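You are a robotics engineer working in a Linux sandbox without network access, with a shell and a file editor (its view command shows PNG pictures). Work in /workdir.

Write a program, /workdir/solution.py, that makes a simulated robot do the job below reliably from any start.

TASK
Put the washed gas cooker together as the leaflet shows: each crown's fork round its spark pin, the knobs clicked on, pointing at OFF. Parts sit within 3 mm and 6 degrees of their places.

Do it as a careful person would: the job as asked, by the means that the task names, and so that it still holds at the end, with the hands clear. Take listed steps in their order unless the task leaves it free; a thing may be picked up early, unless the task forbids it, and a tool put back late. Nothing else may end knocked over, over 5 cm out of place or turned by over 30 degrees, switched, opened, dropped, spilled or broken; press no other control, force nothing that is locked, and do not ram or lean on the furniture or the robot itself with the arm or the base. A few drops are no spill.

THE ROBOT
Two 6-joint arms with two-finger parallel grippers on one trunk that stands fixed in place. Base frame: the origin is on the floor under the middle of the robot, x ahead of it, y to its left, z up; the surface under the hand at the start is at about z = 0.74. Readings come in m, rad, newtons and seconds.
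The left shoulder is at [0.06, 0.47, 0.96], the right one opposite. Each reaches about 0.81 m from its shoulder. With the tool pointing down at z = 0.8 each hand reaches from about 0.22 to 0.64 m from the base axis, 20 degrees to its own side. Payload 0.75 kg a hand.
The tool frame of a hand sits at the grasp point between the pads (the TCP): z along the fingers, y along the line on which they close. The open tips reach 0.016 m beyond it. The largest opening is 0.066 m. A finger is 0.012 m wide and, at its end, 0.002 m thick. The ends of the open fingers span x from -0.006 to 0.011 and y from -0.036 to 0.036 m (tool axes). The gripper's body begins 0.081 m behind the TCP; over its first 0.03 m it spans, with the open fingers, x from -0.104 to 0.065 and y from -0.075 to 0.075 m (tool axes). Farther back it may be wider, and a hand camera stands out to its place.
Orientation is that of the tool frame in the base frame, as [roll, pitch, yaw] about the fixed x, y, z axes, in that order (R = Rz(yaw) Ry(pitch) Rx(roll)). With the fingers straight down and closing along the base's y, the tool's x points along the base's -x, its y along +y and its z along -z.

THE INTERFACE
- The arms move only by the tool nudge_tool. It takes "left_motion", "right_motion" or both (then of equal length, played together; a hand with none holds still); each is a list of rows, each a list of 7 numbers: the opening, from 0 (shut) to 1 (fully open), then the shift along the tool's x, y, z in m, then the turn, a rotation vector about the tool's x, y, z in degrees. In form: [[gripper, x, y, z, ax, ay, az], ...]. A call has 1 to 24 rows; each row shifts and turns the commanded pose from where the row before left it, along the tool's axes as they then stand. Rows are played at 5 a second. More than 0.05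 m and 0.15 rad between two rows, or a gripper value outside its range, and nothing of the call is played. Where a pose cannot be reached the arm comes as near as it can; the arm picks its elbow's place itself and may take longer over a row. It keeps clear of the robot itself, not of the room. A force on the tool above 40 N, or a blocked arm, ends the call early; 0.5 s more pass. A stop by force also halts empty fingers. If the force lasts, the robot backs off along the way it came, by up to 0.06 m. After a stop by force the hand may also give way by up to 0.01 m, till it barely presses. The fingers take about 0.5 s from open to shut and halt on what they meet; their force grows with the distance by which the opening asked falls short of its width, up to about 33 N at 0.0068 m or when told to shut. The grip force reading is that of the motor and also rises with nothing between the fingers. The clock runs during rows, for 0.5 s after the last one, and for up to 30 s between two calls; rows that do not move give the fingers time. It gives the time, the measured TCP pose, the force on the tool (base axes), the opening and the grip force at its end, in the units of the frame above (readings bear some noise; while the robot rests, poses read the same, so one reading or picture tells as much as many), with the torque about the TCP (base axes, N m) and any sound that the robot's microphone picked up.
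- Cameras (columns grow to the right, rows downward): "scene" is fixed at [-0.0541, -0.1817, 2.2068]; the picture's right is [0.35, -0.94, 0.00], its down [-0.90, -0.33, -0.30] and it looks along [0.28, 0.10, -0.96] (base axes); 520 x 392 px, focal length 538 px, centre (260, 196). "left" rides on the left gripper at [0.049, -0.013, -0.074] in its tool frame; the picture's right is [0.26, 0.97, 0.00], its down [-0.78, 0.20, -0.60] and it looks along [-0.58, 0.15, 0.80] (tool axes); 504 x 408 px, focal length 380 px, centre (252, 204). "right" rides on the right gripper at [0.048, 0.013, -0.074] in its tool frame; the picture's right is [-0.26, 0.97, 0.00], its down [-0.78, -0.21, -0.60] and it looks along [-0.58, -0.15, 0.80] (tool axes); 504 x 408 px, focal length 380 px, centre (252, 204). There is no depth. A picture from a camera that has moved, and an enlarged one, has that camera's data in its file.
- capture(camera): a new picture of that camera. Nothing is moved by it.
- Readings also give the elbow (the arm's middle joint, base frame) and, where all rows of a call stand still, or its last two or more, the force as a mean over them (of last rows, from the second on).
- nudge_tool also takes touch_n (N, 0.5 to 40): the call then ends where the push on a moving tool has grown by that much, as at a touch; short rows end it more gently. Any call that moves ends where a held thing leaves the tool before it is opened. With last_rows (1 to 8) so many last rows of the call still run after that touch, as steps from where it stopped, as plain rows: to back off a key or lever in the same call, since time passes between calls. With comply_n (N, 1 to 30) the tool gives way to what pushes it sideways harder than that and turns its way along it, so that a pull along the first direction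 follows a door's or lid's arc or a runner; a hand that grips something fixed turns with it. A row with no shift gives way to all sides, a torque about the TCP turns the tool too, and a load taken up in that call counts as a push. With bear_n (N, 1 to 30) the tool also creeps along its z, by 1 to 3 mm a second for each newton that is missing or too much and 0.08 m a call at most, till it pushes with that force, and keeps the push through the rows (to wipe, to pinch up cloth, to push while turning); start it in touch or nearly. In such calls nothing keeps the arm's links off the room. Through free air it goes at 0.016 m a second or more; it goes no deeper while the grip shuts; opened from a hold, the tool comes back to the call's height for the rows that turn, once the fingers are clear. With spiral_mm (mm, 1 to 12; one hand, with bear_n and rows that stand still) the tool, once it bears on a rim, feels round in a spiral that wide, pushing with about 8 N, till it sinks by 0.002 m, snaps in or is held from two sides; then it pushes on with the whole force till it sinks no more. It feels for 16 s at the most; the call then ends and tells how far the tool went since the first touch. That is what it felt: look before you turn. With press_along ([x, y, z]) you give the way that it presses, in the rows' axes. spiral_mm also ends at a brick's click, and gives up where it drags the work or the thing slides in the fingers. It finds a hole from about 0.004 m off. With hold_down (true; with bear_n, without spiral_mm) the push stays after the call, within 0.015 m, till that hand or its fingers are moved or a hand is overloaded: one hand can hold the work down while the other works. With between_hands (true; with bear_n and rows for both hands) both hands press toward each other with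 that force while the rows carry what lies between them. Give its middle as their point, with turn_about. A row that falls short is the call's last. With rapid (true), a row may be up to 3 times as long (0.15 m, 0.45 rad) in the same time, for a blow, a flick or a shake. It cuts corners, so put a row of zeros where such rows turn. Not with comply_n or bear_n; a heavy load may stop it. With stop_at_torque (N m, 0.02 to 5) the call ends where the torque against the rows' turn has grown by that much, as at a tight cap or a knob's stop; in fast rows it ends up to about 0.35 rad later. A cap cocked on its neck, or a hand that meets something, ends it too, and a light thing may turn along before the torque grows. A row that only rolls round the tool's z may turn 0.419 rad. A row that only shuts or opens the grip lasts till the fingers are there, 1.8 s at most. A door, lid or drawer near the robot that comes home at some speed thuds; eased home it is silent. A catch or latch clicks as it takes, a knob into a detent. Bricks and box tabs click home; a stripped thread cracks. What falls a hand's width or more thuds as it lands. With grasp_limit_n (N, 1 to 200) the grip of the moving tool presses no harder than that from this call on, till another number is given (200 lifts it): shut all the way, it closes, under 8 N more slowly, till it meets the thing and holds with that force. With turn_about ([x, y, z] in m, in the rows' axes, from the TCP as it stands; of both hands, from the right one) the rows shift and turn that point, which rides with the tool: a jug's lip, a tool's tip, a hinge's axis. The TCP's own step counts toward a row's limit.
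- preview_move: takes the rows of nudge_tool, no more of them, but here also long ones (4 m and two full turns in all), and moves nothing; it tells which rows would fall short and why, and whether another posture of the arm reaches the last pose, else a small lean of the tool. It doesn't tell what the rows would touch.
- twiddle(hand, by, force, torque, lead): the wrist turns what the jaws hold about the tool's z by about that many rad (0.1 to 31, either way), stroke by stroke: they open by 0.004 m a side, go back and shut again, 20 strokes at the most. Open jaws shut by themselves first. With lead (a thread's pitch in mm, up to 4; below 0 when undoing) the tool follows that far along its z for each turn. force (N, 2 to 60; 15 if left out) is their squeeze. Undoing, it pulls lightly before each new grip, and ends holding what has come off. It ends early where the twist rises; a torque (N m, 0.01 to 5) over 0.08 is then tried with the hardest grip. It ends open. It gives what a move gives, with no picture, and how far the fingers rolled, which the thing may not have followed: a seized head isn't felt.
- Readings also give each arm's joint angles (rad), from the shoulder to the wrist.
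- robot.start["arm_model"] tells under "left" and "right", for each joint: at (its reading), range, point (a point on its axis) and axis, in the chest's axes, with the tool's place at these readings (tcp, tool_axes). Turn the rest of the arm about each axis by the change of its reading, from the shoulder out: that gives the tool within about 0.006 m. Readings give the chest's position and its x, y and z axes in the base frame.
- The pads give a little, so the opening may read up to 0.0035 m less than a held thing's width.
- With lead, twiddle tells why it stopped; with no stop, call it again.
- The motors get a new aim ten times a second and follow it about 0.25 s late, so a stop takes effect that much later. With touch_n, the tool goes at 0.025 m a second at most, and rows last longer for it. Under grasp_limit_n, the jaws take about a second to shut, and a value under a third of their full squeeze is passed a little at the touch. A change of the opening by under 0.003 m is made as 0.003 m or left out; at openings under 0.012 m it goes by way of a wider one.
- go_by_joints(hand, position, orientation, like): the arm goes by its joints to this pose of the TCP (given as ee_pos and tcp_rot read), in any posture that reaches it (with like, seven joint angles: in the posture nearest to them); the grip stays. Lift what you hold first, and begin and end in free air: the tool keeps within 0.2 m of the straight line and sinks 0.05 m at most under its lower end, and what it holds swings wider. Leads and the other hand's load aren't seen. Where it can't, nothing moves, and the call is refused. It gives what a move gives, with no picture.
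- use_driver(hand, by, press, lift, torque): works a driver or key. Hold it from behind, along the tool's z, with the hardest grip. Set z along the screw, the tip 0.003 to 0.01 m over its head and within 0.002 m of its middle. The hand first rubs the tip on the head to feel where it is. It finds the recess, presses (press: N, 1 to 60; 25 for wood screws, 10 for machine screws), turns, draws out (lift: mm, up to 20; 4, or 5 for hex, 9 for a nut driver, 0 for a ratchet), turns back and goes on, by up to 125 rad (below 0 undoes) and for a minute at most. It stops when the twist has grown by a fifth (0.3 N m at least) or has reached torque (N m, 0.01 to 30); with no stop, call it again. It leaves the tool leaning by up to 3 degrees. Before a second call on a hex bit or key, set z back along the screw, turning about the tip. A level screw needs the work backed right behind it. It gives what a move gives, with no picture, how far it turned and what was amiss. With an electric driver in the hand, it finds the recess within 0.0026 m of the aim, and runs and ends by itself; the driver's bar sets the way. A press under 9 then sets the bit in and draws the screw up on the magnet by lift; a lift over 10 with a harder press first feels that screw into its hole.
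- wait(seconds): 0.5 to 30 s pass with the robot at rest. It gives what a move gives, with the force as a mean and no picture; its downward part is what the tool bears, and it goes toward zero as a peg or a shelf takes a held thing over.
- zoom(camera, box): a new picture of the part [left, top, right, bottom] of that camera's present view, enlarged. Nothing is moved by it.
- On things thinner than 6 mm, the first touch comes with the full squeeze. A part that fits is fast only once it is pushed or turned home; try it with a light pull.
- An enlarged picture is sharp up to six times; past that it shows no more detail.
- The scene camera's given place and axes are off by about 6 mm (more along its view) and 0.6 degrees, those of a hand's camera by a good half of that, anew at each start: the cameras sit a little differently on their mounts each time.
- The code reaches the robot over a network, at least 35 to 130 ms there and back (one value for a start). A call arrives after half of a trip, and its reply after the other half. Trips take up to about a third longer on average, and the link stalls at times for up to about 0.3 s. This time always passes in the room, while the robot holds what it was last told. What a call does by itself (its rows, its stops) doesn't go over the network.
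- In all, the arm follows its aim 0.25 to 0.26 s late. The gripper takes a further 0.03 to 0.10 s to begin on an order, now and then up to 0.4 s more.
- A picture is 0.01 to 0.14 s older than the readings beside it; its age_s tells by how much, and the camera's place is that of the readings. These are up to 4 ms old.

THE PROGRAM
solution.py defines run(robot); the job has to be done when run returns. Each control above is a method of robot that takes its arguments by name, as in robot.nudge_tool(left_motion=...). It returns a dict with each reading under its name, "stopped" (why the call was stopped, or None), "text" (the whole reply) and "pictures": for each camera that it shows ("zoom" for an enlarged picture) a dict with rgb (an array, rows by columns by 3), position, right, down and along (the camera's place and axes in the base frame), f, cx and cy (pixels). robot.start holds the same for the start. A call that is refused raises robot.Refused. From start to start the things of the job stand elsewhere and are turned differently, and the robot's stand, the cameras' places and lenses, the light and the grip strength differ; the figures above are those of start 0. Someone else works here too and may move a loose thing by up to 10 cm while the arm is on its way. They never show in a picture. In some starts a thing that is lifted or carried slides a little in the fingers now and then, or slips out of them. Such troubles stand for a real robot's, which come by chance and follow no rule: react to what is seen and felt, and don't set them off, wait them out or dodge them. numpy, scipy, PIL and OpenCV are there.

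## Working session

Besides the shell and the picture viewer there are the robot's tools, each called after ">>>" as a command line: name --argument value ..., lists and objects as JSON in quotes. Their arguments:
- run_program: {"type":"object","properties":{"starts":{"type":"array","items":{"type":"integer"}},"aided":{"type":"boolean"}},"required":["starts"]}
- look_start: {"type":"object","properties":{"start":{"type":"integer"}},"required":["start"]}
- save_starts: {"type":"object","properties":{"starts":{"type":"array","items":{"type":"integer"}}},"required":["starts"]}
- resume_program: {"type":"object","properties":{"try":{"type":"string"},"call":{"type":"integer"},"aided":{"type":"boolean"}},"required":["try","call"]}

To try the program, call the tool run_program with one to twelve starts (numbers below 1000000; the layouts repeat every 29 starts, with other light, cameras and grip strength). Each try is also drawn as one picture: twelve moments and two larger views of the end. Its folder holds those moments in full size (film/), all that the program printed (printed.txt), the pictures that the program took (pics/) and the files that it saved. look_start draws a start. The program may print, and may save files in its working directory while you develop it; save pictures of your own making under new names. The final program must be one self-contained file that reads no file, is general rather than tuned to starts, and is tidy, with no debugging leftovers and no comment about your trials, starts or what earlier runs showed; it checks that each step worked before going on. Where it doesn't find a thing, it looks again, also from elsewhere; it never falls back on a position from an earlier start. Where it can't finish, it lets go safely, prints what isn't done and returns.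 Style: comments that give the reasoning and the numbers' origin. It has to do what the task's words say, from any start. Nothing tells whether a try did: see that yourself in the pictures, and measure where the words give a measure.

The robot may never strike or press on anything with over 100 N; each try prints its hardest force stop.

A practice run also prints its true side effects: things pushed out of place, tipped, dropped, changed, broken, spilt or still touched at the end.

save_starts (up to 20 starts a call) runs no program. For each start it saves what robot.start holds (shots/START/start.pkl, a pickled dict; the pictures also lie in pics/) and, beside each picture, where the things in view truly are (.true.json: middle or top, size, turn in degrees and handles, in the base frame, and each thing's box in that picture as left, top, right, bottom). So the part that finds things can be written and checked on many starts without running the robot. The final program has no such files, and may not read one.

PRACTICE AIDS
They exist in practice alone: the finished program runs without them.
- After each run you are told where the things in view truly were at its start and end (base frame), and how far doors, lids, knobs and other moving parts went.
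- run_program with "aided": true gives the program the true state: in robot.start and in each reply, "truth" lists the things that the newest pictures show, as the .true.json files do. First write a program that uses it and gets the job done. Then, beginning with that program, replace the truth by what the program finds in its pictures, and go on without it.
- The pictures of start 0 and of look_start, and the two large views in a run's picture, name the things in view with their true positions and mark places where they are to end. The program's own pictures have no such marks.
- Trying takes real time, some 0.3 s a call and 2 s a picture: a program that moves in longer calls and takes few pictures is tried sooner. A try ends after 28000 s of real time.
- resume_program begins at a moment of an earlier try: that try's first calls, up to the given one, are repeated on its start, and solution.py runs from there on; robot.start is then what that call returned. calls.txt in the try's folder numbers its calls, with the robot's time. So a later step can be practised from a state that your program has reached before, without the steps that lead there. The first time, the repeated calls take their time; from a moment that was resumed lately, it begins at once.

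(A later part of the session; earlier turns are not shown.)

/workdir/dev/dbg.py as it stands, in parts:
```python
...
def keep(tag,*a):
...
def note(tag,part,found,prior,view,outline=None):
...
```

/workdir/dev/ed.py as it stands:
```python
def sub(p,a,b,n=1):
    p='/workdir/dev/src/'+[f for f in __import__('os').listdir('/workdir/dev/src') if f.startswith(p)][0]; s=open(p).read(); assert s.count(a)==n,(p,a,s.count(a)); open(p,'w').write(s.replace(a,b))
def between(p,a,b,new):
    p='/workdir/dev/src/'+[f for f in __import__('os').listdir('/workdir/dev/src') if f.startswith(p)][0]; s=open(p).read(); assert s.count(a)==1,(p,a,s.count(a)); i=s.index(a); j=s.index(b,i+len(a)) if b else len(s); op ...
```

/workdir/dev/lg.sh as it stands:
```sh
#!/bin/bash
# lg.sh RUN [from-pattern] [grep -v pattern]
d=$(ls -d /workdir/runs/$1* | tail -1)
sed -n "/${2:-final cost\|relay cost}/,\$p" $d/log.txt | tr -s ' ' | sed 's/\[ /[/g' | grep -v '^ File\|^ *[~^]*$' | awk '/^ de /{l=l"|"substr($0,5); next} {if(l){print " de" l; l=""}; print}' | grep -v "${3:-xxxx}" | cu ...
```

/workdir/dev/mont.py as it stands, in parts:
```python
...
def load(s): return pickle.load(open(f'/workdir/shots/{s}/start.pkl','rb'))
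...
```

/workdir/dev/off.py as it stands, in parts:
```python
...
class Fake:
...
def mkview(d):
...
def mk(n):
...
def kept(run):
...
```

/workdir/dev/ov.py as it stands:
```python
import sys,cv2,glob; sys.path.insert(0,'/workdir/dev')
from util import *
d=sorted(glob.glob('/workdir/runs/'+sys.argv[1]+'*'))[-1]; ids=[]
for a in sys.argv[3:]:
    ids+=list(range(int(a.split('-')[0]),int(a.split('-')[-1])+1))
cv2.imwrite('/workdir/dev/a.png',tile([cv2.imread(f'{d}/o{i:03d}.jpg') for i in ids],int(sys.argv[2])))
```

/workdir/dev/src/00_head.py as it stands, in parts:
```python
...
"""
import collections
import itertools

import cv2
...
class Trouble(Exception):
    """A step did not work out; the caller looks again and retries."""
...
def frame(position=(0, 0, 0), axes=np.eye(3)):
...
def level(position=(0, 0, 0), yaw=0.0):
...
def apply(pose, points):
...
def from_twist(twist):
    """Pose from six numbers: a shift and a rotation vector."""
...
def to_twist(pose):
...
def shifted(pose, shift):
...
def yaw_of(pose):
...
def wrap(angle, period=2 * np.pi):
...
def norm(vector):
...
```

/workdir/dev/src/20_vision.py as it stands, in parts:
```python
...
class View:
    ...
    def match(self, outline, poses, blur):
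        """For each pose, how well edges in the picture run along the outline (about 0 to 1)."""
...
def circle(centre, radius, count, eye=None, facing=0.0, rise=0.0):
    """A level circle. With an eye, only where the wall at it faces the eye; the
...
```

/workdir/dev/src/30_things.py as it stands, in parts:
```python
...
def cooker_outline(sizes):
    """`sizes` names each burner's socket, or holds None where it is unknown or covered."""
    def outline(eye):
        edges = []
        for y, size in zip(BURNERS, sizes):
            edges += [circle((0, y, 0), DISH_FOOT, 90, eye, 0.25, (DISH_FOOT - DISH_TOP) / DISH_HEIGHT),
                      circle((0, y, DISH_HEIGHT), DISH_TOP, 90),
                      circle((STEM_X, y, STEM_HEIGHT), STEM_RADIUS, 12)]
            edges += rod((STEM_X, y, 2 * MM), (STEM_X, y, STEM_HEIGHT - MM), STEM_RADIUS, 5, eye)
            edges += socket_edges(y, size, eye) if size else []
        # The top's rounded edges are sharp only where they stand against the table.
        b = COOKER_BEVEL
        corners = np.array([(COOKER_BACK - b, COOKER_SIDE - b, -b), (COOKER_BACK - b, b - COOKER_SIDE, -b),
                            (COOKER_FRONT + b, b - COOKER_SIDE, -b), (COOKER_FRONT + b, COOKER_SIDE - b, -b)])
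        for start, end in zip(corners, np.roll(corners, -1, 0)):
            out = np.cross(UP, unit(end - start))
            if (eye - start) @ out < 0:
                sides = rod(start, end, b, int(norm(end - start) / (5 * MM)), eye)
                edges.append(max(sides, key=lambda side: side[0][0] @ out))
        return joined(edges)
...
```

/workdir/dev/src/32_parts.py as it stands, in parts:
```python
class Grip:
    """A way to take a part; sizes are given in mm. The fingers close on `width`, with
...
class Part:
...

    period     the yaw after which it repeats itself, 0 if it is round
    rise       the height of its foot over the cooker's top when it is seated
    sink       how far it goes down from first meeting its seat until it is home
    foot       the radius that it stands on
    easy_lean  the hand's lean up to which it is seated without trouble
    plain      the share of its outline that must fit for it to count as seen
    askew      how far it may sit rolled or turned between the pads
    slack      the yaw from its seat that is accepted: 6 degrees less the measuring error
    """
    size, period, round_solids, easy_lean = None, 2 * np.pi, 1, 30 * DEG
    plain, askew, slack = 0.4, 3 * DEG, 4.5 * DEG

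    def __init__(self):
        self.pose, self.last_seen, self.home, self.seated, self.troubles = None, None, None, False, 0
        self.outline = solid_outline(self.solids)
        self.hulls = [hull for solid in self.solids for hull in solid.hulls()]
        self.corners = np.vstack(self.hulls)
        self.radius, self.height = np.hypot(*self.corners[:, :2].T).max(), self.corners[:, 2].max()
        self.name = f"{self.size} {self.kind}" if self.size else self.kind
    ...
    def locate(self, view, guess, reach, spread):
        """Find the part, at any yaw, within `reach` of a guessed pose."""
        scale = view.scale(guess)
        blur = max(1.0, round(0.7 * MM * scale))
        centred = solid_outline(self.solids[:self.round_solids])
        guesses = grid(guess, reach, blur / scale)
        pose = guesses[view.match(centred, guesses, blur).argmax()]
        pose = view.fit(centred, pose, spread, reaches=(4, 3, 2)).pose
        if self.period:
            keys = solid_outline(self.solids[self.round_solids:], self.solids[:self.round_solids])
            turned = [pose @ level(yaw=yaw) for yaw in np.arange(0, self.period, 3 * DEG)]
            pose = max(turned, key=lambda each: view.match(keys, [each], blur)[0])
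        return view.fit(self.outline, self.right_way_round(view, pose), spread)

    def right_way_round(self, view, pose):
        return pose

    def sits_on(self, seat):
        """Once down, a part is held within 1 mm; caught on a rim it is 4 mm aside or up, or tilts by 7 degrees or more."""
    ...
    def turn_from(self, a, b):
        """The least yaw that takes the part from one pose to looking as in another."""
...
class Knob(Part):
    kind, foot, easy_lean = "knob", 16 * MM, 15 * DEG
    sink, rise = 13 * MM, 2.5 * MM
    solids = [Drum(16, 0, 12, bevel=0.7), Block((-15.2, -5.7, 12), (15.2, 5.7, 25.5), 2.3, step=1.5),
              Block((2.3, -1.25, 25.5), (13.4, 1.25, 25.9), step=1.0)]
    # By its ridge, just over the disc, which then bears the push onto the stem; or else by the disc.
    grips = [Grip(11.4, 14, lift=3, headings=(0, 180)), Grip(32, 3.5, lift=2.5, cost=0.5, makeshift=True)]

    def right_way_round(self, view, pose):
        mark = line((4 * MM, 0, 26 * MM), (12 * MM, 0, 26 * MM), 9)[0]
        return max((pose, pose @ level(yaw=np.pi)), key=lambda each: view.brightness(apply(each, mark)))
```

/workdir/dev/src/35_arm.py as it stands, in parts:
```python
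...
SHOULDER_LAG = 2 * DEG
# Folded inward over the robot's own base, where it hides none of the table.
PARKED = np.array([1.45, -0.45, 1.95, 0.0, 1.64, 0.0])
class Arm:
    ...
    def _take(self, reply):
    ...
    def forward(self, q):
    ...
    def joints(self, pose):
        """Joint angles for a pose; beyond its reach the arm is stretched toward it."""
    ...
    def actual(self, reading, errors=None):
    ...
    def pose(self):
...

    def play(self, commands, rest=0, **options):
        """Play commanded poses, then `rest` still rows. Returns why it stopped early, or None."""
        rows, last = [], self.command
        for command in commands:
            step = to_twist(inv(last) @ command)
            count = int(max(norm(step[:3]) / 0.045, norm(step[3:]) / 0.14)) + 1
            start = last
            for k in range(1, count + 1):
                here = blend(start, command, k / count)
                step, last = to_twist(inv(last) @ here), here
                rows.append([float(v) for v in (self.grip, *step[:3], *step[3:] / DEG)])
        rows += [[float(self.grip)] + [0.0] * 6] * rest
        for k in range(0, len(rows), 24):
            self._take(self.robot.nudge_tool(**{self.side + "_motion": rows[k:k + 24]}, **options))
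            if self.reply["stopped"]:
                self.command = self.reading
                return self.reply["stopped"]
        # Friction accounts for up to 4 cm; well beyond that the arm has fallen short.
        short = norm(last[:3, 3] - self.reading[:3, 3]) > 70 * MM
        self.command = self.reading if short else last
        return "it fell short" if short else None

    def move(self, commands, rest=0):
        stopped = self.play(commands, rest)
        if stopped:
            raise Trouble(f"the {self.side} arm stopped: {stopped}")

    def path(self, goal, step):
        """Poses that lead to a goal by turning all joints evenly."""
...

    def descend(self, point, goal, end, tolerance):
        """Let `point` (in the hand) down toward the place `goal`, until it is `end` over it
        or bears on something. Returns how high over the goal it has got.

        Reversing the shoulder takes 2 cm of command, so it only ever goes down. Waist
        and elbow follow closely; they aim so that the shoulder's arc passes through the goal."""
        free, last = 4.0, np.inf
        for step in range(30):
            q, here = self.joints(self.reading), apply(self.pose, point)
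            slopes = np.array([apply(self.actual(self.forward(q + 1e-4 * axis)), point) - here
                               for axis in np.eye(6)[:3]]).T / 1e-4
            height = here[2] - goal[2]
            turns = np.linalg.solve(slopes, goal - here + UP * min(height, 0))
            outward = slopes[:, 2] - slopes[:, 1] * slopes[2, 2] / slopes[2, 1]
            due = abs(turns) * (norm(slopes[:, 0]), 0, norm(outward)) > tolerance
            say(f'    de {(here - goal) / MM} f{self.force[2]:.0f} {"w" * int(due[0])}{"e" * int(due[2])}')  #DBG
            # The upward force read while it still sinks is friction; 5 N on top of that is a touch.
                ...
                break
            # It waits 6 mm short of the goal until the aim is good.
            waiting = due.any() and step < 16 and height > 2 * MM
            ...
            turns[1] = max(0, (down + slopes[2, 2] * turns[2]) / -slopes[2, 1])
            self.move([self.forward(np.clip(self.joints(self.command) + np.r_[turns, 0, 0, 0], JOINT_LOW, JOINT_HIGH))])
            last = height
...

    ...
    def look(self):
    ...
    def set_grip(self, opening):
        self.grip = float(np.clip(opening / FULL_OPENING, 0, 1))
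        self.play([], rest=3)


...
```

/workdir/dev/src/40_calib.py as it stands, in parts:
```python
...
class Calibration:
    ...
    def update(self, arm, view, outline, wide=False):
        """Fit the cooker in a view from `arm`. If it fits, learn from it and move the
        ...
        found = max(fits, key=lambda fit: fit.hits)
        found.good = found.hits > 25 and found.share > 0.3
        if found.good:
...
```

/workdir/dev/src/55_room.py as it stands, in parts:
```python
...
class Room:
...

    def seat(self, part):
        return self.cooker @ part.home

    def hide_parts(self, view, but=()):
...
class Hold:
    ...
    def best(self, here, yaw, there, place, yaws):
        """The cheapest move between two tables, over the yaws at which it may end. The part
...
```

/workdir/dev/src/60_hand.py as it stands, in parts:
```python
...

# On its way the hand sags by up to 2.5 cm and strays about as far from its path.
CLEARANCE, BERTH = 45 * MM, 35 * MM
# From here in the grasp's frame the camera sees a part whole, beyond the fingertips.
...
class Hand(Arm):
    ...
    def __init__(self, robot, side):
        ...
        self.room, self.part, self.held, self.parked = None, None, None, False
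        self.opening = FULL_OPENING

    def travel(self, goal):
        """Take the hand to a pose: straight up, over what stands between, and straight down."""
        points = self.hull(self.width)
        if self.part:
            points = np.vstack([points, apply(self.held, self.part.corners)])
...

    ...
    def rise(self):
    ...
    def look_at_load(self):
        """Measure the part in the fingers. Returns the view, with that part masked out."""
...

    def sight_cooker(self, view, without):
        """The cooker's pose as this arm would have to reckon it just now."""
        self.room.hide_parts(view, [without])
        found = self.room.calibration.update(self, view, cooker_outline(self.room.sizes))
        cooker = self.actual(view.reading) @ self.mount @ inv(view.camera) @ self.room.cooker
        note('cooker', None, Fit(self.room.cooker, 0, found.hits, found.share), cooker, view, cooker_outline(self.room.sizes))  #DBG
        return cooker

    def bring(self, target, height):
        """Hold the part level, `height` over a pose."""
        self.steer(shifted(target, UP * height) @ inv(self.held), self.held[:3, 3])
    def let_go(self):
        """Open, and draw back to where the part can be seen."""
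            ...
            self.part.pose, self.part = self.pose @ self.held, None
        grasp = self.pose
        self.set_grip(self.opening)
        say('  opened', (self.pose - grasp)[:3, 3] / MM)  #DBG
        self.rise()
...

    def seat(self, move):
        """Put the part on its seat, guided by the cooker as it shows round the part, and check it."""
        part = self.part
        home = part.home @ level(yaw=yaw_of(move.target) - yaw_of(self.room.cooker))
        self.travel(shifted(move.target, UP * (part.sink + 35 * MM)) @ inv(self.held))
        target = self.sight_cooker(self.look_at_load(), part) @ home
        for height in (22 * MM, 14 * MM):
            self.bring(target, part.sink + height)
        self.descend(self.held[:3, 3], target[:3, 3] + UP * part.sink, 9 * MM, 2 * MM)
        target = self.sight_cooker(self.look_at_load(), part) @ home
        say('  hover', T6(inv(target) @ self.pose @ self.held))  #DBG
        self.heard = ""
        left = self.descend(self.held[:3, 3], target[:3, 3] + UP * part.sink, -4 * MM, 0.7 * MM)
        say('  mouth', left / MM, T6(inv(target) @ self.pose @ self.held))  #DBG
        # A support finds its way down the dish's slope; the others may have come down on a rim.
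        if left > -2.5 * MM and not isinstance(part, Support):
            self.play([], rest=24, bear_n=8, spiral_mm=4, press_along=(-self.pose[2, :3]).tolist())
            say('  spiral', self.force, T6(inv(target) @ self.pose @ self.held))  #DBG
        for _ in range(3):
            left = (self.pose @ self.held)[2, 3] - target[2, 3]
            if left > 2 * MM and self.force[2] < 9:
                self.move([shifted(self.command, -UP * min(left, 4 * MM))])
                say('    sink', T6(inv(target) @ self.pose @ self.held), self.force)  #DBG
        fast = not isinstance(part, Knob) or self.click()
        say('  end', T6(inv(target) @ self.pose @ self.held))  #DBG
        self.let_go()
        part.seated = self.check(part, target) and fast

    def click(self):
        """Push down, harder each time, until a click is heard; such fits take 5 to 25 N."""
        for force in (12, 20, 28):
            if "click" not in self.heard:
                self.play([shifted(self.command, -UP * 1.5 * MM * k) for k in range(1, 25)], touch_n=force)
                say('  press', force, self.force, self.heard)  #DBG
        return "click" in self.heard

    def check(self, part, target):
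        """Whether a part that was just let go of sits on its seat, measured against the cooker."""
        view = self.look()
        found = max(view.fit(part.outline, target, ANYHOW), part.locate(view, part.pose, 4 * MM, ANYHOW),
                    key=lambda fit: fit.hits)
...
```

View /workdir/dev/a.png

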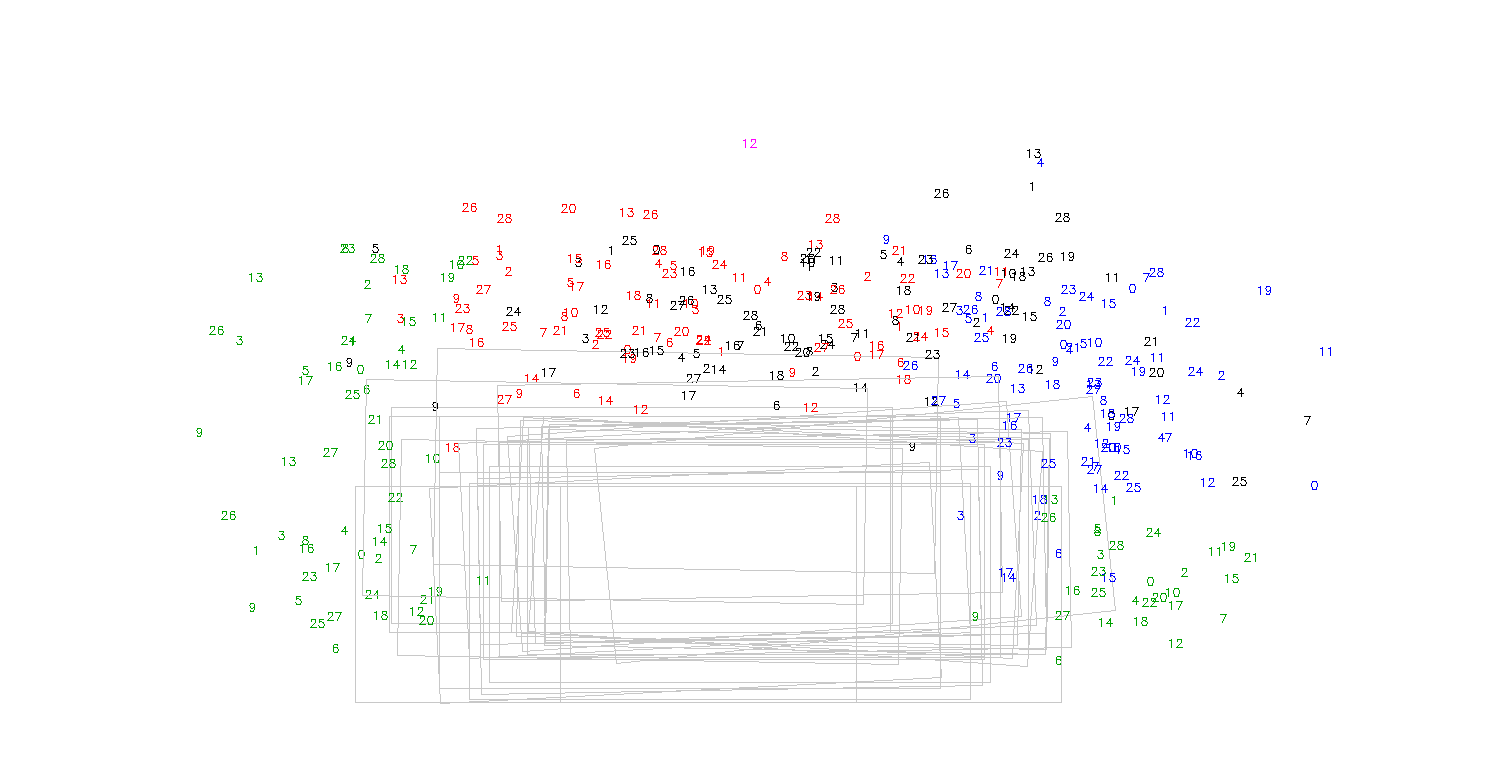

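```bash
cd /workdir; cat > dev/t32.py <<'E'
from off import *
import off,json
H=np.arange(-180,180,2.5)*DEG; L=np.arange(0,55,1.25)*DEG
for s in range(29):
    th={}
    for c in ['scene','left','right']:
        for t in json.load(open(f'shots/{s}/pics/000_{c}.true.json'))['things']: th[(t['name'],tuple(t['centre']))]=t
    ck=[t for t in th.values() if 'cooker' in t['name']][0]; C=level(ck['centre'][:2]+[.798],(ck['yaw']+90)*DEG)@level([.015,0,0])
    rob=Fake(pickle.load(open(f'shots/{s}/start.pkl','rb'))); arms=[Arm(rob,x) for x in('left','right')]
    for t in th.values():
        if t['name'].split()[-1] not in('cap','crown','knob'): continue
        l=apply(inv(C),t['centre']); gap=np.hypot(max(COOKER_FRONT-l[0],l[0]-COOKER_BACK,0),max(abs(l[1])-COOKER_SIDE,0))
        d=min(np.hypot(t['centre'][0]-.06,t['centre'][1]-y) for y in(.47,-.47))
        if not(gap<.125 and d>.655): continue
        p=mk(t['name']); place=np.r_[t['centre'][:2],.74]; o=f"{s} {p.name} gap {gap*1e3:.0f} d {d*1e3:.0f}:"
        g0=p.grips[0]
        for st,back,dh in((.598,0,0),(.604,0,0),(.598,8,0),(.598,13,2),(.598,-8,0)):
            g=Grip(g0.width/MM,g0.height/MM+dh,g0.lift/MM,back); best=(-99,)
            for a in arms:
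                hull=a.hull(g.opening)
                P=np.array([[level(place)@g.pose(h,l) for l in L] for h in H])
                ok=np.linalg.norm(P[...,:3,3]-HAND*P[...,:3,2]-a.shoulder,axis=-1)<st
                for i,j in np.argwhere(ok):
                    q=a.joints(P[i,j])
                    if np.any(q<EASY_LOW) or np.any(q>EASY_HIGH): continue
                    x=apply(inv(C)@P[i,j],hull); e=np.c_[np.maximum(COOKER_FRONT-x[:,0],x[:,0]-COOKER_BACK),abs(x[:,1])-COOKER_SIDE,x[:,2]]
                    c=(np.linalg.norm(e.clip(0),axis=1)+e.max(1).clip(None,0)); k=c.argmin()
                    if (x[:,2]>-.058+.001).all() and c[k]>best[0]: best=(c[k],a.side[0],H[i]/DEG,L[j]/DEG,k)
            o+=f" | {best[0]*1e3:.0f}"+(f" {best[1]} h{best[2]:.0f} l{best[3]:.0f} k{best[4]}" if len(best)>1 else '')
        print(o,flush=True)
print(len(hull),len(FINGER_SKIN)+len(FINGER_ROOT),len(HAND_BODY))
E
python dev/t32.py
```

```text
1 medium crown gap 76 d 660: | 16 l h-92 l38 k94 | 16 l h-92 l38 k94 | 16 l h-92 l32 k78 | 17 l h-95 l38 k74 | 16 l h-50 l21 k126
3 large crown gap 99 d 675: | 26 l h-70 l29 k79 | 26 l h-70 l29 k79 | 27 l h-75 l29 k79 | 28 l h-78 l29 k79 | 27 l h-52 l28 k79
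3 large cap gap 121 d 673: | 40 r h45 l24 k106 | 40 r h45 l24 k106 | 45 r h82 l54 k106 | 47 r h82 l52 k106 | 41 r h42 l26 k106
7 medium cap gap 74 d 677: | 11 l h-85 l39 k94 | 11 l h-85 l39 k94 | 13 l h-85 l35 k79 | 15 l h-88 l36 k74 | 10 l h-82 l40 k94
10 medium crown gap 119 d 674: | 41 l h-45 l24 k94 | 41 l h-45 l24 k94 | 40 l h-48 l21 k94 | 43 l h-85 l39 k94 | 41 l h-42 l26 k94
10 medium cap gap 81 d 664: | 16 r h88 l35 k106 | 16 r h88 l35 k106 | 16 r h88 l31 k39 | 19 r h90 l32 k39 | 14 r h85 l36 k106
13 large crown gap 111 d 722: | 12 r h35 l41 k106 | 12 r h35 l41 k106 | 14 r h45 l39 k106 | 18 r h50 l38 k106 | 12 r h25 l46 k131
13 small cap gap 64 d 697: | -5 l h-65 l38 k78 | -5 l h-65 l38 k78 | -5 l h-38 l29 k130 | -1 l h-22 l28 k130 | -6 l h-63 l40 k79
16 small cap gap 72 d 669: | 12 l h-88 l38 k79 | 12 l h-88 l38 k79 | 13 l h-90 l38 k94 | 15 l h-90 l34 k78 | 10 l h-85 l38 k79
21 small cap gap 92 d 687: | 17 r h70 l34 k106 | 17 r h70 l34 k106 | 19 r h75 l32 k106 | 20 r h78 l32 k39 | 18 r h55 l31 k39
22 small cap gap 88 d 656: | 28 r h82 l25 k38 | 28 r h82 l25 k38 | 30 r h90 l28 k106 | 33 r h95 l32 k34 | 27 r h80 l26 k106
26 large crown gap 99 d 672: | 34 r h82 l49 k38 | 34 r h82 l49 k38 | 35 r h82 l54 k38 | 38 r h85 l44 k34 | 34 r h80 l52 k38
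26 small cap gap 85 d 674: | 16 l h-78 l35 k94 | 16 l h-78 l35 k94 | 16 l h-80 l35 k94 | 16 l h-82 l36 k94 | 15 l h-72 l35 k79
28 small cap gap 70 d 656: | 12 r h38 l18 k126 | 12 r h38 l18 k126 | 12 r h15 l16 k126 | 16 r h12 l15 k126 | 12 r h48 l20 k130
28 medium cap gap 66 d 703: | -5 l h-65 l39 k78 | -5 l h-65 l39 k78 | -6 l h-70 l39 k78 | -5 l h-75 l40 k78 | -5 l h-58 l39 k127
134 40 46
```

```bash
cd /workdir/dev; cp -r src src_021; cat > p1.py <<'E'
from ed import *
# --- arm
sub('35','''# Folded inward''','''# N m per radian, from the force readings against the joints' lag behind their commands.
STIFFNESS = np.array([43, 265, 227, 10, 37, 10])
# Folded inward''')
between('35','    def play(self','    def move(self','''    def settle(self):
        """Make the pose that the hand has got to its command. This takes the load off
        it, and after a call that left the command unknown, makes it known again."""
        position, orientation, like = (self.reply[f"{self.side}_{name}"] for name in ("ee_pos", "tcp_rot", "joint angles"))
        self.command = self.reading
        with contextlib.suppress(self.robot.Refused):
            self._take(self.robot.go_by_joints(hand=self.side, position=position, orientation=orientation, like=like))

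    def play(self, commands, **options):
        """Play commanded poses, in rows of the allowed length. Returns why it stopped early, or None."""
        commands = collections.deque(commands)
        while commands:
            rows = []
            while commands and len(rows) < 24:
                step = to_twist(inv(self.command) @ commands[0])
                count = int(max(norm(step[:3]) / 0.045, norm(step[3:]) / 0.14)) + 1
                step = step / count
                self.command = self.command @ from_twist(step)
                rows.append([float(v) for v in (self.grip, *step[:3], *step[3:] / DEG)])
                if count == 1:
                    commands.popleft()
            self._take(self.robot.nudge_tool(**{self.side + "_motion": rows}, **options))
            keep('lag', self.side, self.joints(self.command), self.joints(self.reading), self.force, self.reply[self.side + '_moment'], bool(options or self.reply['stopped']))  #DBG
            stopped = self.reply["stopped"]
            if stopped or options or "out of reach" in self.reply["text"]:
                self.settle()
            if stopped:
                return stopped
        return None

''')
sub('35','''    def move(self, commands, rest=0):
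        stopped = self.play(commands, rest)
''','''    def move(self, commands):
        stopped = self.play(commands)
''')
sub('35','self.play([], rest=3)','self.play([self.command] * 3)')
sub('35','''    def descend(self, point''','''    def slopes(self, point):
        """How `point` (in the hand) moves with each joint."""
        q, here = self.joints(self.reading), apply(self.pose, point)
        return np.array([apply(self.actual(self.forward(q + 1e-4 * axis)), point) - here for axis in np.eye(6)]).T / 1e-4

    def turn_joints(self, turns):
        self.move([self.forward(np.clip(self.joints(self.command) + turns, JOINT_LOW, JOINT_HIGH))])

    def push(self, point, force):
        """Press down with `force` more. A command that merely went down would also press outward."""
        self.turn_joints(-force * self.slopes(point)[2] / STIFFNESS)

    def descend(self, point''')
between('35','            q, here = self.joints(self.reading), apply(self.pose, point)\n            slopes','            height = here','''            here, slopes = apply(self.pose, point), self.slopes(point)[:, :3]
''')
sub('35','''            # It waits 6 mm short''','''            # In free air the sideways force reads up to 11 N.
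            if norm(self.force[:2]) > 16:
                break
            # It waits 6 mm short''')
sub('35','self.move([self.forward(np.clip(self.joints(self.command) + np.r_[turns, 0, 0, 0], JOINT_LOW, JOINT_HIGH))])','self.turn_joints(np.r_[turns, 0, 0, 0])')
sub('00','import collections\n','import collections\nimport contextlib\n')
# --- yaw search
between('32','            turned = [pose @','    def right_way_round(self, view, pose):\n        return pose','''            turned = [pose @ level(yaw=yaw) for yaw in np.arange(0, self.period, 3 * DEG)]
            # A few points of a mostly hidden fork match well by chance, so their number counts too.
            pose = max(turned, key=lambda each: view.match(keys, [each], blur)[0]
                       * np.sqrt(len(keys(apply(inv(each), view.camera[:3, 3]))[0])))
        return view.fit(self.outline, self.right_way_round(view, pose), spread)

''')
sub('30','circle((STEM_X, y, STEM_HEIGHT), STEM_RADIUS, 12)','circle((STEM_X, y, STEM_HEIGHT), STEM_RADIUS, 16)')
sub('30','STEM_RADIUS, 5, eye)','STEM_RADIUS, 8, eye)')
sub('40','found.hits > 25 and','found.hits > 15 and')
E
python p1.py; cat t28.py; python -c "
import pickle
s=pickle.load(open('../shots/0/start.pkl','rb')); print(s['arm_model']['left']['range'])"
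```

```text
from off import *
import sys
kinds=[k(s) for k in (Crown,Cap) for s in SIZES]+[Knob()]
for run in sys.argv[1:]:
    try: N,K=kept(run)
    except Exception as e: print(run,e); continue
    T=next((e[-1] for e in N.values() if e[-1]),None)
    out=[]
    for tag,a in K:
        if tag!='zoom': continue
        v=mkview(a[0]); g=a[1]
        x=min(T,key=lambda x:norm(np.array(x['centre'][:2])-g[:2,3])) if T else None
        name=x['name'] if norm(np.array(x['centre'][:2])-g[:2,3])<0.03 else 'none'
        ks=[Support()] if 'support' in name else kinds
        fs=sorted(((p.locate(v,g,12*MM,STANDING*(1,1,.2,.2,.2,1)),p) for p in ks),key=lambda e:-e[0].merit)
        ok=all(w in name for w in fs[0][1].name.split())
        out.append(f"{'' if ok else 'WRONG '+name+'>'}{fs[0][1].name[0]+fs[0][1].name[-3:]} {fs[0][0].share:.2f} {fs[0][0].merit:.0f}"+(f"/{fs[1][0].merit:.0f}" if len(fs)>1 else ''))
    print(run,' | '.join(out))
[[-3.05433, 3.05433], [-1.81514, 1.22173], [0.0, 0.0], [0.03491, 3.10669], [-3.05433, 3.05433], [-1.8326, 2.19911], [-3.05433, 3.05433]]
```

```bash
cd /workdir; cat > dev/t33.py <<'E'
from off import *
for run in sys.argv[1:]:
    N,K=kept(run); o=[]
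    for n,(tag,name,pose,prior,vd,T) in N.items():
        if tag not in('find','findT','seen') or not name or not('crown' in name or 'knob' in name): continue
        v=mkview(vd); p=mk(name)
        f=p.locate(v,level(prior[:3,3],yaw_of(prior)),12*MM,STANDING if tag!='seen' else STANDING*(1,1,.2,.2,.2,1))
        old=v.fit(p.outline,pose,STANDING*.01,reaches=(2,))
        d=wrap(yaw_of(f.pose)-yaw_of(pose))/DEG
        if abs(d)>5: o.append(f'{n} {tag} {name}: d{d:.0f} merit {old.merit:.0f}->{f.merit:.0f}')
    print(run,o)
E
python dev/t33.py 021_start3 021_start7 021_start11 021_start15
```

```text
021_start3 []
021_start7 ['196 seen knob: d-173 merit 15->5', '197 find knob: d17 merit 7->11', '199 seen knob: d-33 merit 33->8', '200 findT knob: d11 merit 32->15', '201 findT knob: d162 merit 68->1', '202 seen knob: d-172 merit 20->13', '203 findT knob: d-16 merit 21->-2']
021_start11 ['25 find medium crown: d150 merit 129->140', '26 find medium crown: d148 merit 130->147']
021_start15 ['25 find medium crown: d-142 merit 123->125', '26 find medium crown: d-149 merit 133->142', '28 find medium crown: d-143 merit 118->130', '30 find medium crown: d-142 merit 118->124', '31 find medium crown: d-156 merit 129->131', '32 find medium crown: d-148 merit 133->148']
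```

```bash
cd /workdir; dev/lg.sh 021_start7 '\[185.c' '^ de \|press\|sink\|STOP.*changed' 150 | head -60; python dev/ov.py 021_start7 3 194 196 197 199 200 201
```

```text
 [185/c833] check knob share 0.95 hits 161 [0.2 1.1 -0.8 -1.2 2.5 -0.2]
 [186/c833] cooker share 0.44 hits 15 [0. -0. -0. -0. -0. -0.]
 OFF SEAT [3.6 1.3 -0.3 -0.1 1.2] -0.05
knob right final cost 0.0 lean 0 grip 0 t=1059
 [187/c835] find knob share 0.84 hits 136 [0.1 -0.2 0.1 0. -0.8 -0.5]
 de|[1. 0.3 22. ] f3 e|[2. 1. 16.5] f1 e|[3.3 2. 12. ] f2 |[4. 1.2 8.2] f1 e|[3.4 1.9 7.6] f2 e|[2.9 1.5 7.2] f3 |[0.8 -0.1 4.1] f4 |[-0.1 -0.6 0.2] f
 at grasp [-0.2 -0.4 -0.1 0.6 1.2 -0.3] tip [-0.1 -0.6 0.2]
 width 10.7 11.4
 HEARD 846 'pop'
 [188/c847] held knob share 0.89 hits 78 [0.5 -0.2 1.3 -0.6 0.6 0.3]
 [189/c849] held knob share 0.90 hits 79 [-0. -0. 0.1 0. 0.1 0. ]
 [190/c849] cooker share 0.55 hits 24 [0. -0. -0. -0. -0. -0.]
 de|[-1.1 -0.5 12.2] f3 e|[-0.5 -0.2 7.3] f1 e|[1.6 0.8 7.2] f1 
 [191/c854] held knob share 0.92 hits 83 [0. 0.1 0. 0.2 -0. 0.1]
 [192/c854] cooker share 0.68 hits 10 [-0. -0. 0. -0. 0. 0.]
 hover [-1.6 -0.6 20.2 0.5 -0.5 -0. ]
 de|[1.6 0.7 7.2] f1 |[2. 0.8 3.9] f2 e|[1.9 0.7 3.2] f2 e|[2.2 0.9 3. ] f2 e|[0.8 0.2 1.9] f2 |[0.6 0.1 -0. ] f5 |[0.8 0.1 -0.2] f14 
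 mouth -0.2 [-0.8 -0. 12.8 0.7 -1.1 0.1]
 spiral [-12.6 -13.9 10.3] [-0.4 -3.9 12.5 1.5 -1.4 -0.4]
 end [-3.9 -6.3 12.7 0.7 -0.2 -0.4]
 opened [-0. -0. -0.]
 [193/c868] check knob share 0.56 hits 78 [-5. 1.3 -7.5 19. -23.7 175.9]
 [194/c868] cooker share 0.63 hits 28 [-1.2 -0.3 -0.2 -0.2 0.5 0.5]
 OFF SEAT [-11.7 -6.5 5.3 19.5 -24.4] 178.57
knob right final cost 0.3 lean 0 grip 0 t=1113
 [195/c870] find knob share 0.37 hits 59 [-6.7 2.8 1.2 17.6 9.7 21.1]
TROUBLE knob it is not where it was
 opened [-0.2 0. -1.3]
 blob [482. -168.] [('knob', 0.28, -11)]
 blob [946. -584.] [('knob', 0.0, 0)]
 blob [270. -216.] [('knob', 0.13, -35)]
 blob [334. -232.] [('knob', 0.21, -23)]
 blob [406. -148.] [('knob', 0.22, -20)]
 blob [390. 24.] [('knob', 0.23, -19)]
 blob [390. 120.] [('knob', 0.17, -29)]
 blob [306. 192.] [('knob', 0.24, -18)]
 blob [402. -44.] [('knob', 0.24, -18)]
 blob [314. 112.] [('knob', 0.21, -20)]
 blob [390. 192.] [('knob', 0.22, -22)]
 blob [318. -52.] [('knob', 0.26, -15)]
 blob [410. -220.] [('knob', 0.19, -25)]
 blob [318. 20.] [('knob', 0.26, -14)]
 blob [502. -216.] [('knob', 0.0, 0)]
 blob [306. -188.] [('knob', 0.14, -33)]
 blob [318. -152.] [('knob', 0.3, -8)]
 blob [481.1 -163.7] [('knob', 0.45, 15)]
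 [196/c894] seen knob share 0.45 hits 66 [-1.4 -1. 5. -3.1 4.8 -52.5]
knob right final cost 0.1 lean 0 grip 0 t=1132
 [197/c896] find knob share 0.42 hits 58 [-1.7 -2.6 1.1 5.2 5.8 -155.8]
knob right final cost 0.1 lean 0 grip 0 t=1137
 [198/c899] find knob share 0.37 hits 58 [-2.1 0.5 -0.4 -0.3 -0.3 -128.4]
TROUBLE knob it is not where it was
 opened [-0.2 -0. -1.4]
 blob [480.6 -164.5] [('knob', 0.54, 32)]
 [199/c905] seen knob share 0.54 hits 90 [-1.3 -0.4 6.6 -6.6 11.9 1.1]
knob right final cost 0.3 lean 0 grip 0 t=1158
 [200/c908] findT knob share 0.57 hits 90 [-2.7 0.4 0.6 -10.2 1.4 -176.6]
knob right final cost 0.0 lean 0 grip 0 t=1165
 [201/c911] findT knob share 0.89 hits 110 [-3. -0.7 -1.7 8.9 -12.7 -1.7]
 de|[-1.2 -2.1 18.5] f-3 e|[2. 0.6 22.4] f-3 e|[4.1 2.1 24.9] f-0 |[4.4 2.3 25.1] f1 |[4.5 3. 22.7] f0 |[4.6 3.1 20.3] f2 |[3.3 2.2 14.9] f0 |[4.1 2.9
```

View /workdir/dev/a.png

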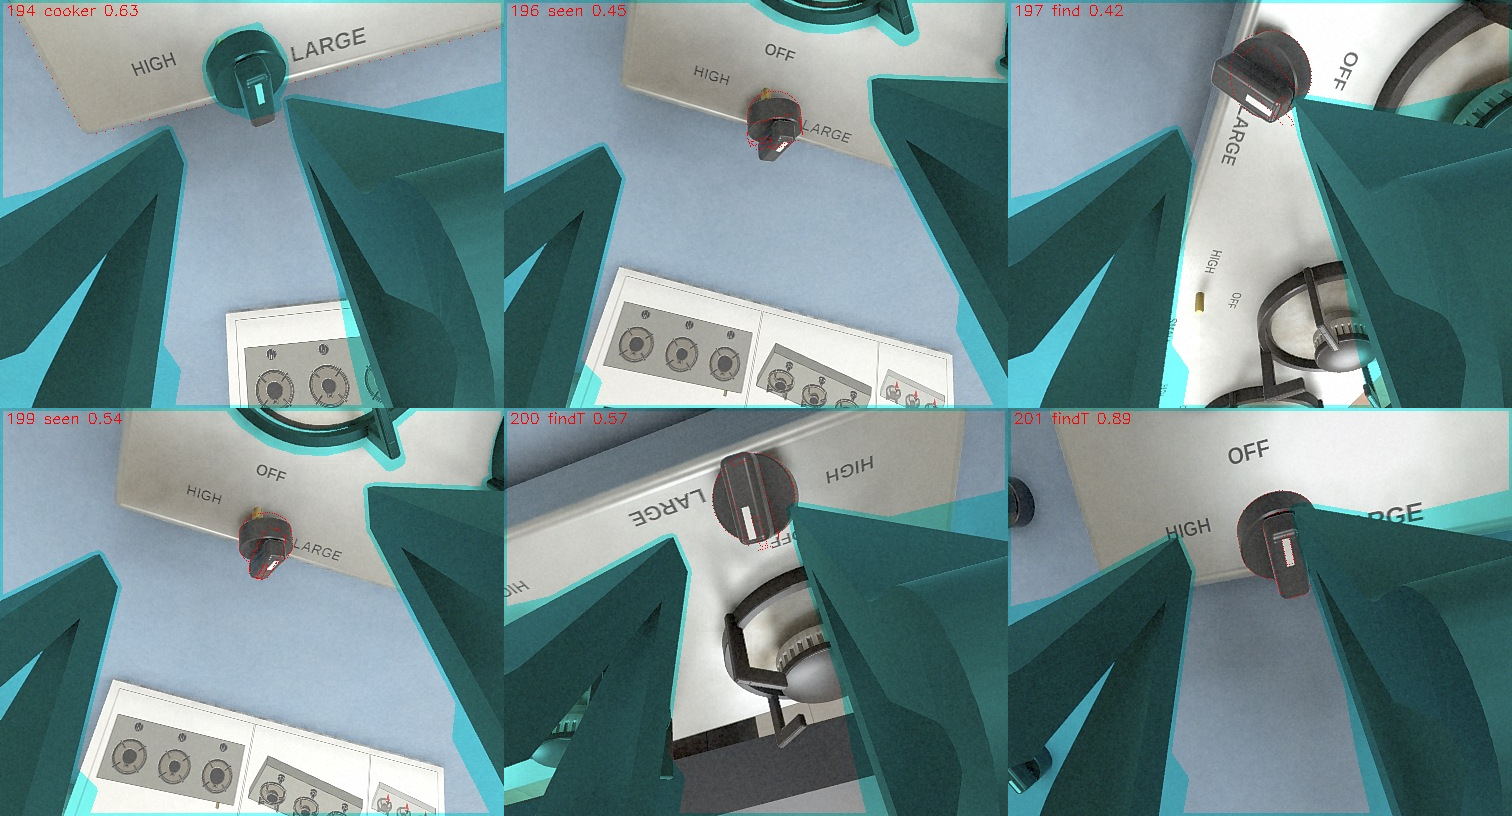

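```bash
cd /workdir/dev; cat > p2.py <<'E'
from ed import *
sub('60','''# On its way the hand sags by up to 2.5 cm and strays about as far from its path.
CLEARANCE, BERTH = 45 * MM, 35 * MM''','''# On its way the hand trails and cuts corners by up to 2 cm. Carrying no higher keeps a fall short.
CLEARANCE, BERTH = 35 * MM, 30 * MM''')
sub('60','''        self.opening = FULL_OPENING

''','''        self.opening, self.cooker = FULL_OPENING, None

''')
sub('60','''        points = self.hull(self.width)
        if self.part:''','''        if self.parked:
            self.settle()
        points = self.hull(self.width)
        if self.part:''')
between('60','    def sight_cooker(self','    def bring(self','''    def sight_cooker(self, view, without):
        """If the cooker shows in a view, note its pose as this arm has to reckon it just now."""
        self.room.hide_parts(view, [without])
        found = self.room.calibration.update(self, view, cooker_outline(self.room.sizes))
        cooker = self.actual(view.reading) @ self.mount @ inv(view.camera) @ self.room.cooker
        note('cooker', None, Fit(self.room.cooker, 0, found.hits, found.share), cooker, view, cooker_outline(self.room.sizes))  #DBG
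        if found.good:
            self.cooker = cooker

''')
sub('60','''        grasp = self.pose
        self.set_grip(self.opening)''','''        grasp = self.pose
        self.settle()
        self.set_grip(self.opening)''')
between('60','    def seat(self',None,'''    def seat(self, move):
        """Put the part on its seat, guided by the cooker as it shows round the part, and check it."""
        part, self.cooker = self.part, self.room.cooker
        home = part.home @ level(yaw=yaw_of(move.target) - yaw_of(self.cooker))
        self.travel(shifted(move.target, UP * (part.sink + 35 * MM)) @ inv(self.held) @ frame((-part.peek, 0, 0)))
        for attempt in range(2):
            self.sight_cooker(self.look_at_load(), part)
            for height in (22 * MM, 14 * MM):
                self.bring(self.cooker @ home, part.sink + height)
            self.descend(self.held[:3, 3], apply(self.cooker @ home, UP * part.sink), 9 * MM, 2 * MM)
            self.sight_cooker(self.look_at_load(), part)
            say('  hover', T6(inv(self.cooker @ home) @ self.pose @ self.held))  #DBG
            self.heard = ""
            if self.insert(self.cooker @ home):
                break
            self.rise()
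        else:
            raise Trouble("it does not go into its seat")
        part.fast = not isinstance(part, Knob) or self.click()
        say('  end', T6(inv(self.cooker @ home) @ self.pose @ self.held))  #DBG
        self.let_go()
        self.check(self.look(), [part])

    def insert(self, target):
        """Let the part down to its target. Returns whether it has found the way in."""
        def height():
            return (self.pose @ self.held)[2, 3] - target[2, 3]

        # Heights are good to 2 mm, so what has sunk by more than that is in.
        inside = self.part.sink - 2.5 * MM
        self.descend(self.held[:3, 3], apply(target, UP * self.part.sink), -4 * MM, 0.7 * MM)
        say('  mouth', (height() - self.part.sink) / MM, T6(inv(target) @ self.pose @ self.held))  #DBG
        # A support finds its own way down the dish's slope; the others may have come down on a rim.
        if not isinstance(self.part, Support):
            for attempt in range(2):
                if height() > inside:
                    self.settle()
                    self.play([self.command] * 24, bear_n=8, spiral_mm=4, press_along=(-self.pose[2, :3]).tolist())
                    say('  spiral', self.force, T6(inv(target) @ self.pose @ self.held))  #DBG
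            if height() > inside:
                return False
        for step in range(4):
            if height() > 2 * MM and self.force[2] < 9:
                self.move([shifted(self.command, -UP * min(height(), 4 * MM))])
                say('    sink', T6(inv(target) @ self.pose @ self.held), self.force)  #DBG
        return True

    def click(self):
        """Press ever harder until a snap is heard. Such a fit takes up to 25 N, and friction adds to the reading."""
        self.settle()
        for step in range(14):
            if "snap" not in self.heard and norm(self.force) < 34:
                self.push(self.held[:3, 3], 4.0)
                say('  press', self.force, (self.pose @ self.held)[:3, 3] / MM, self.heard)  #DBG
        self.settle()
        return "snap" in self.heard

    def check(self, view, parts):
        """Measure parts against the cooker, and note whether they sit on their seats."""
        seen = []
        for part in parts:
            seat = self.room.seat(part)
            seat = seat @ level(yaw=yaw_of(part.pose) - yaw_of(seat) - part.turn_from(seat, part.pose))
            found = max(view.fit(part.outline, seat, ANYHOW), part.locate(view, part.pose, 4 * MM, ANYHOW),
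                        key=lambda fit: fit.hits)
            note('check', part, found, part.pose, view)  #DBG
            if found.share < part.plain:
                raise Trouble("it is not seen on its seat")
            part.pose = found.pose
            seen.append(inv(view.camera) @ found.pose)
        self.sight_cooker(view, None)
        for part, in_view in zip(parts, seen):
            part.pose = view.camera @ in_view
            part.seated = part.sits_on(self.room.seat(part))
''')
sub('32','''    slack      the yaw''','''    peek       how far beyond its seat it is first held, for the camera to see that seat
    slack      the yaw''')
sub('32','plain, askew, slack = 0.4, 3 * DEG, 4.5 * DEG','plain, askew, peek, slack = 0.4, 3 * DEG, 0.0, 4.5 * DEG')
sub('32','''kind, foot, easy_lean = "knob", 16 * MM, 15 * DEG''','''kind, foot, easy_lean, peek = "knob", 16 * MM, 15 * DEG, 18 * MM''')
E
python p2.py
```

```text
(no output)
```

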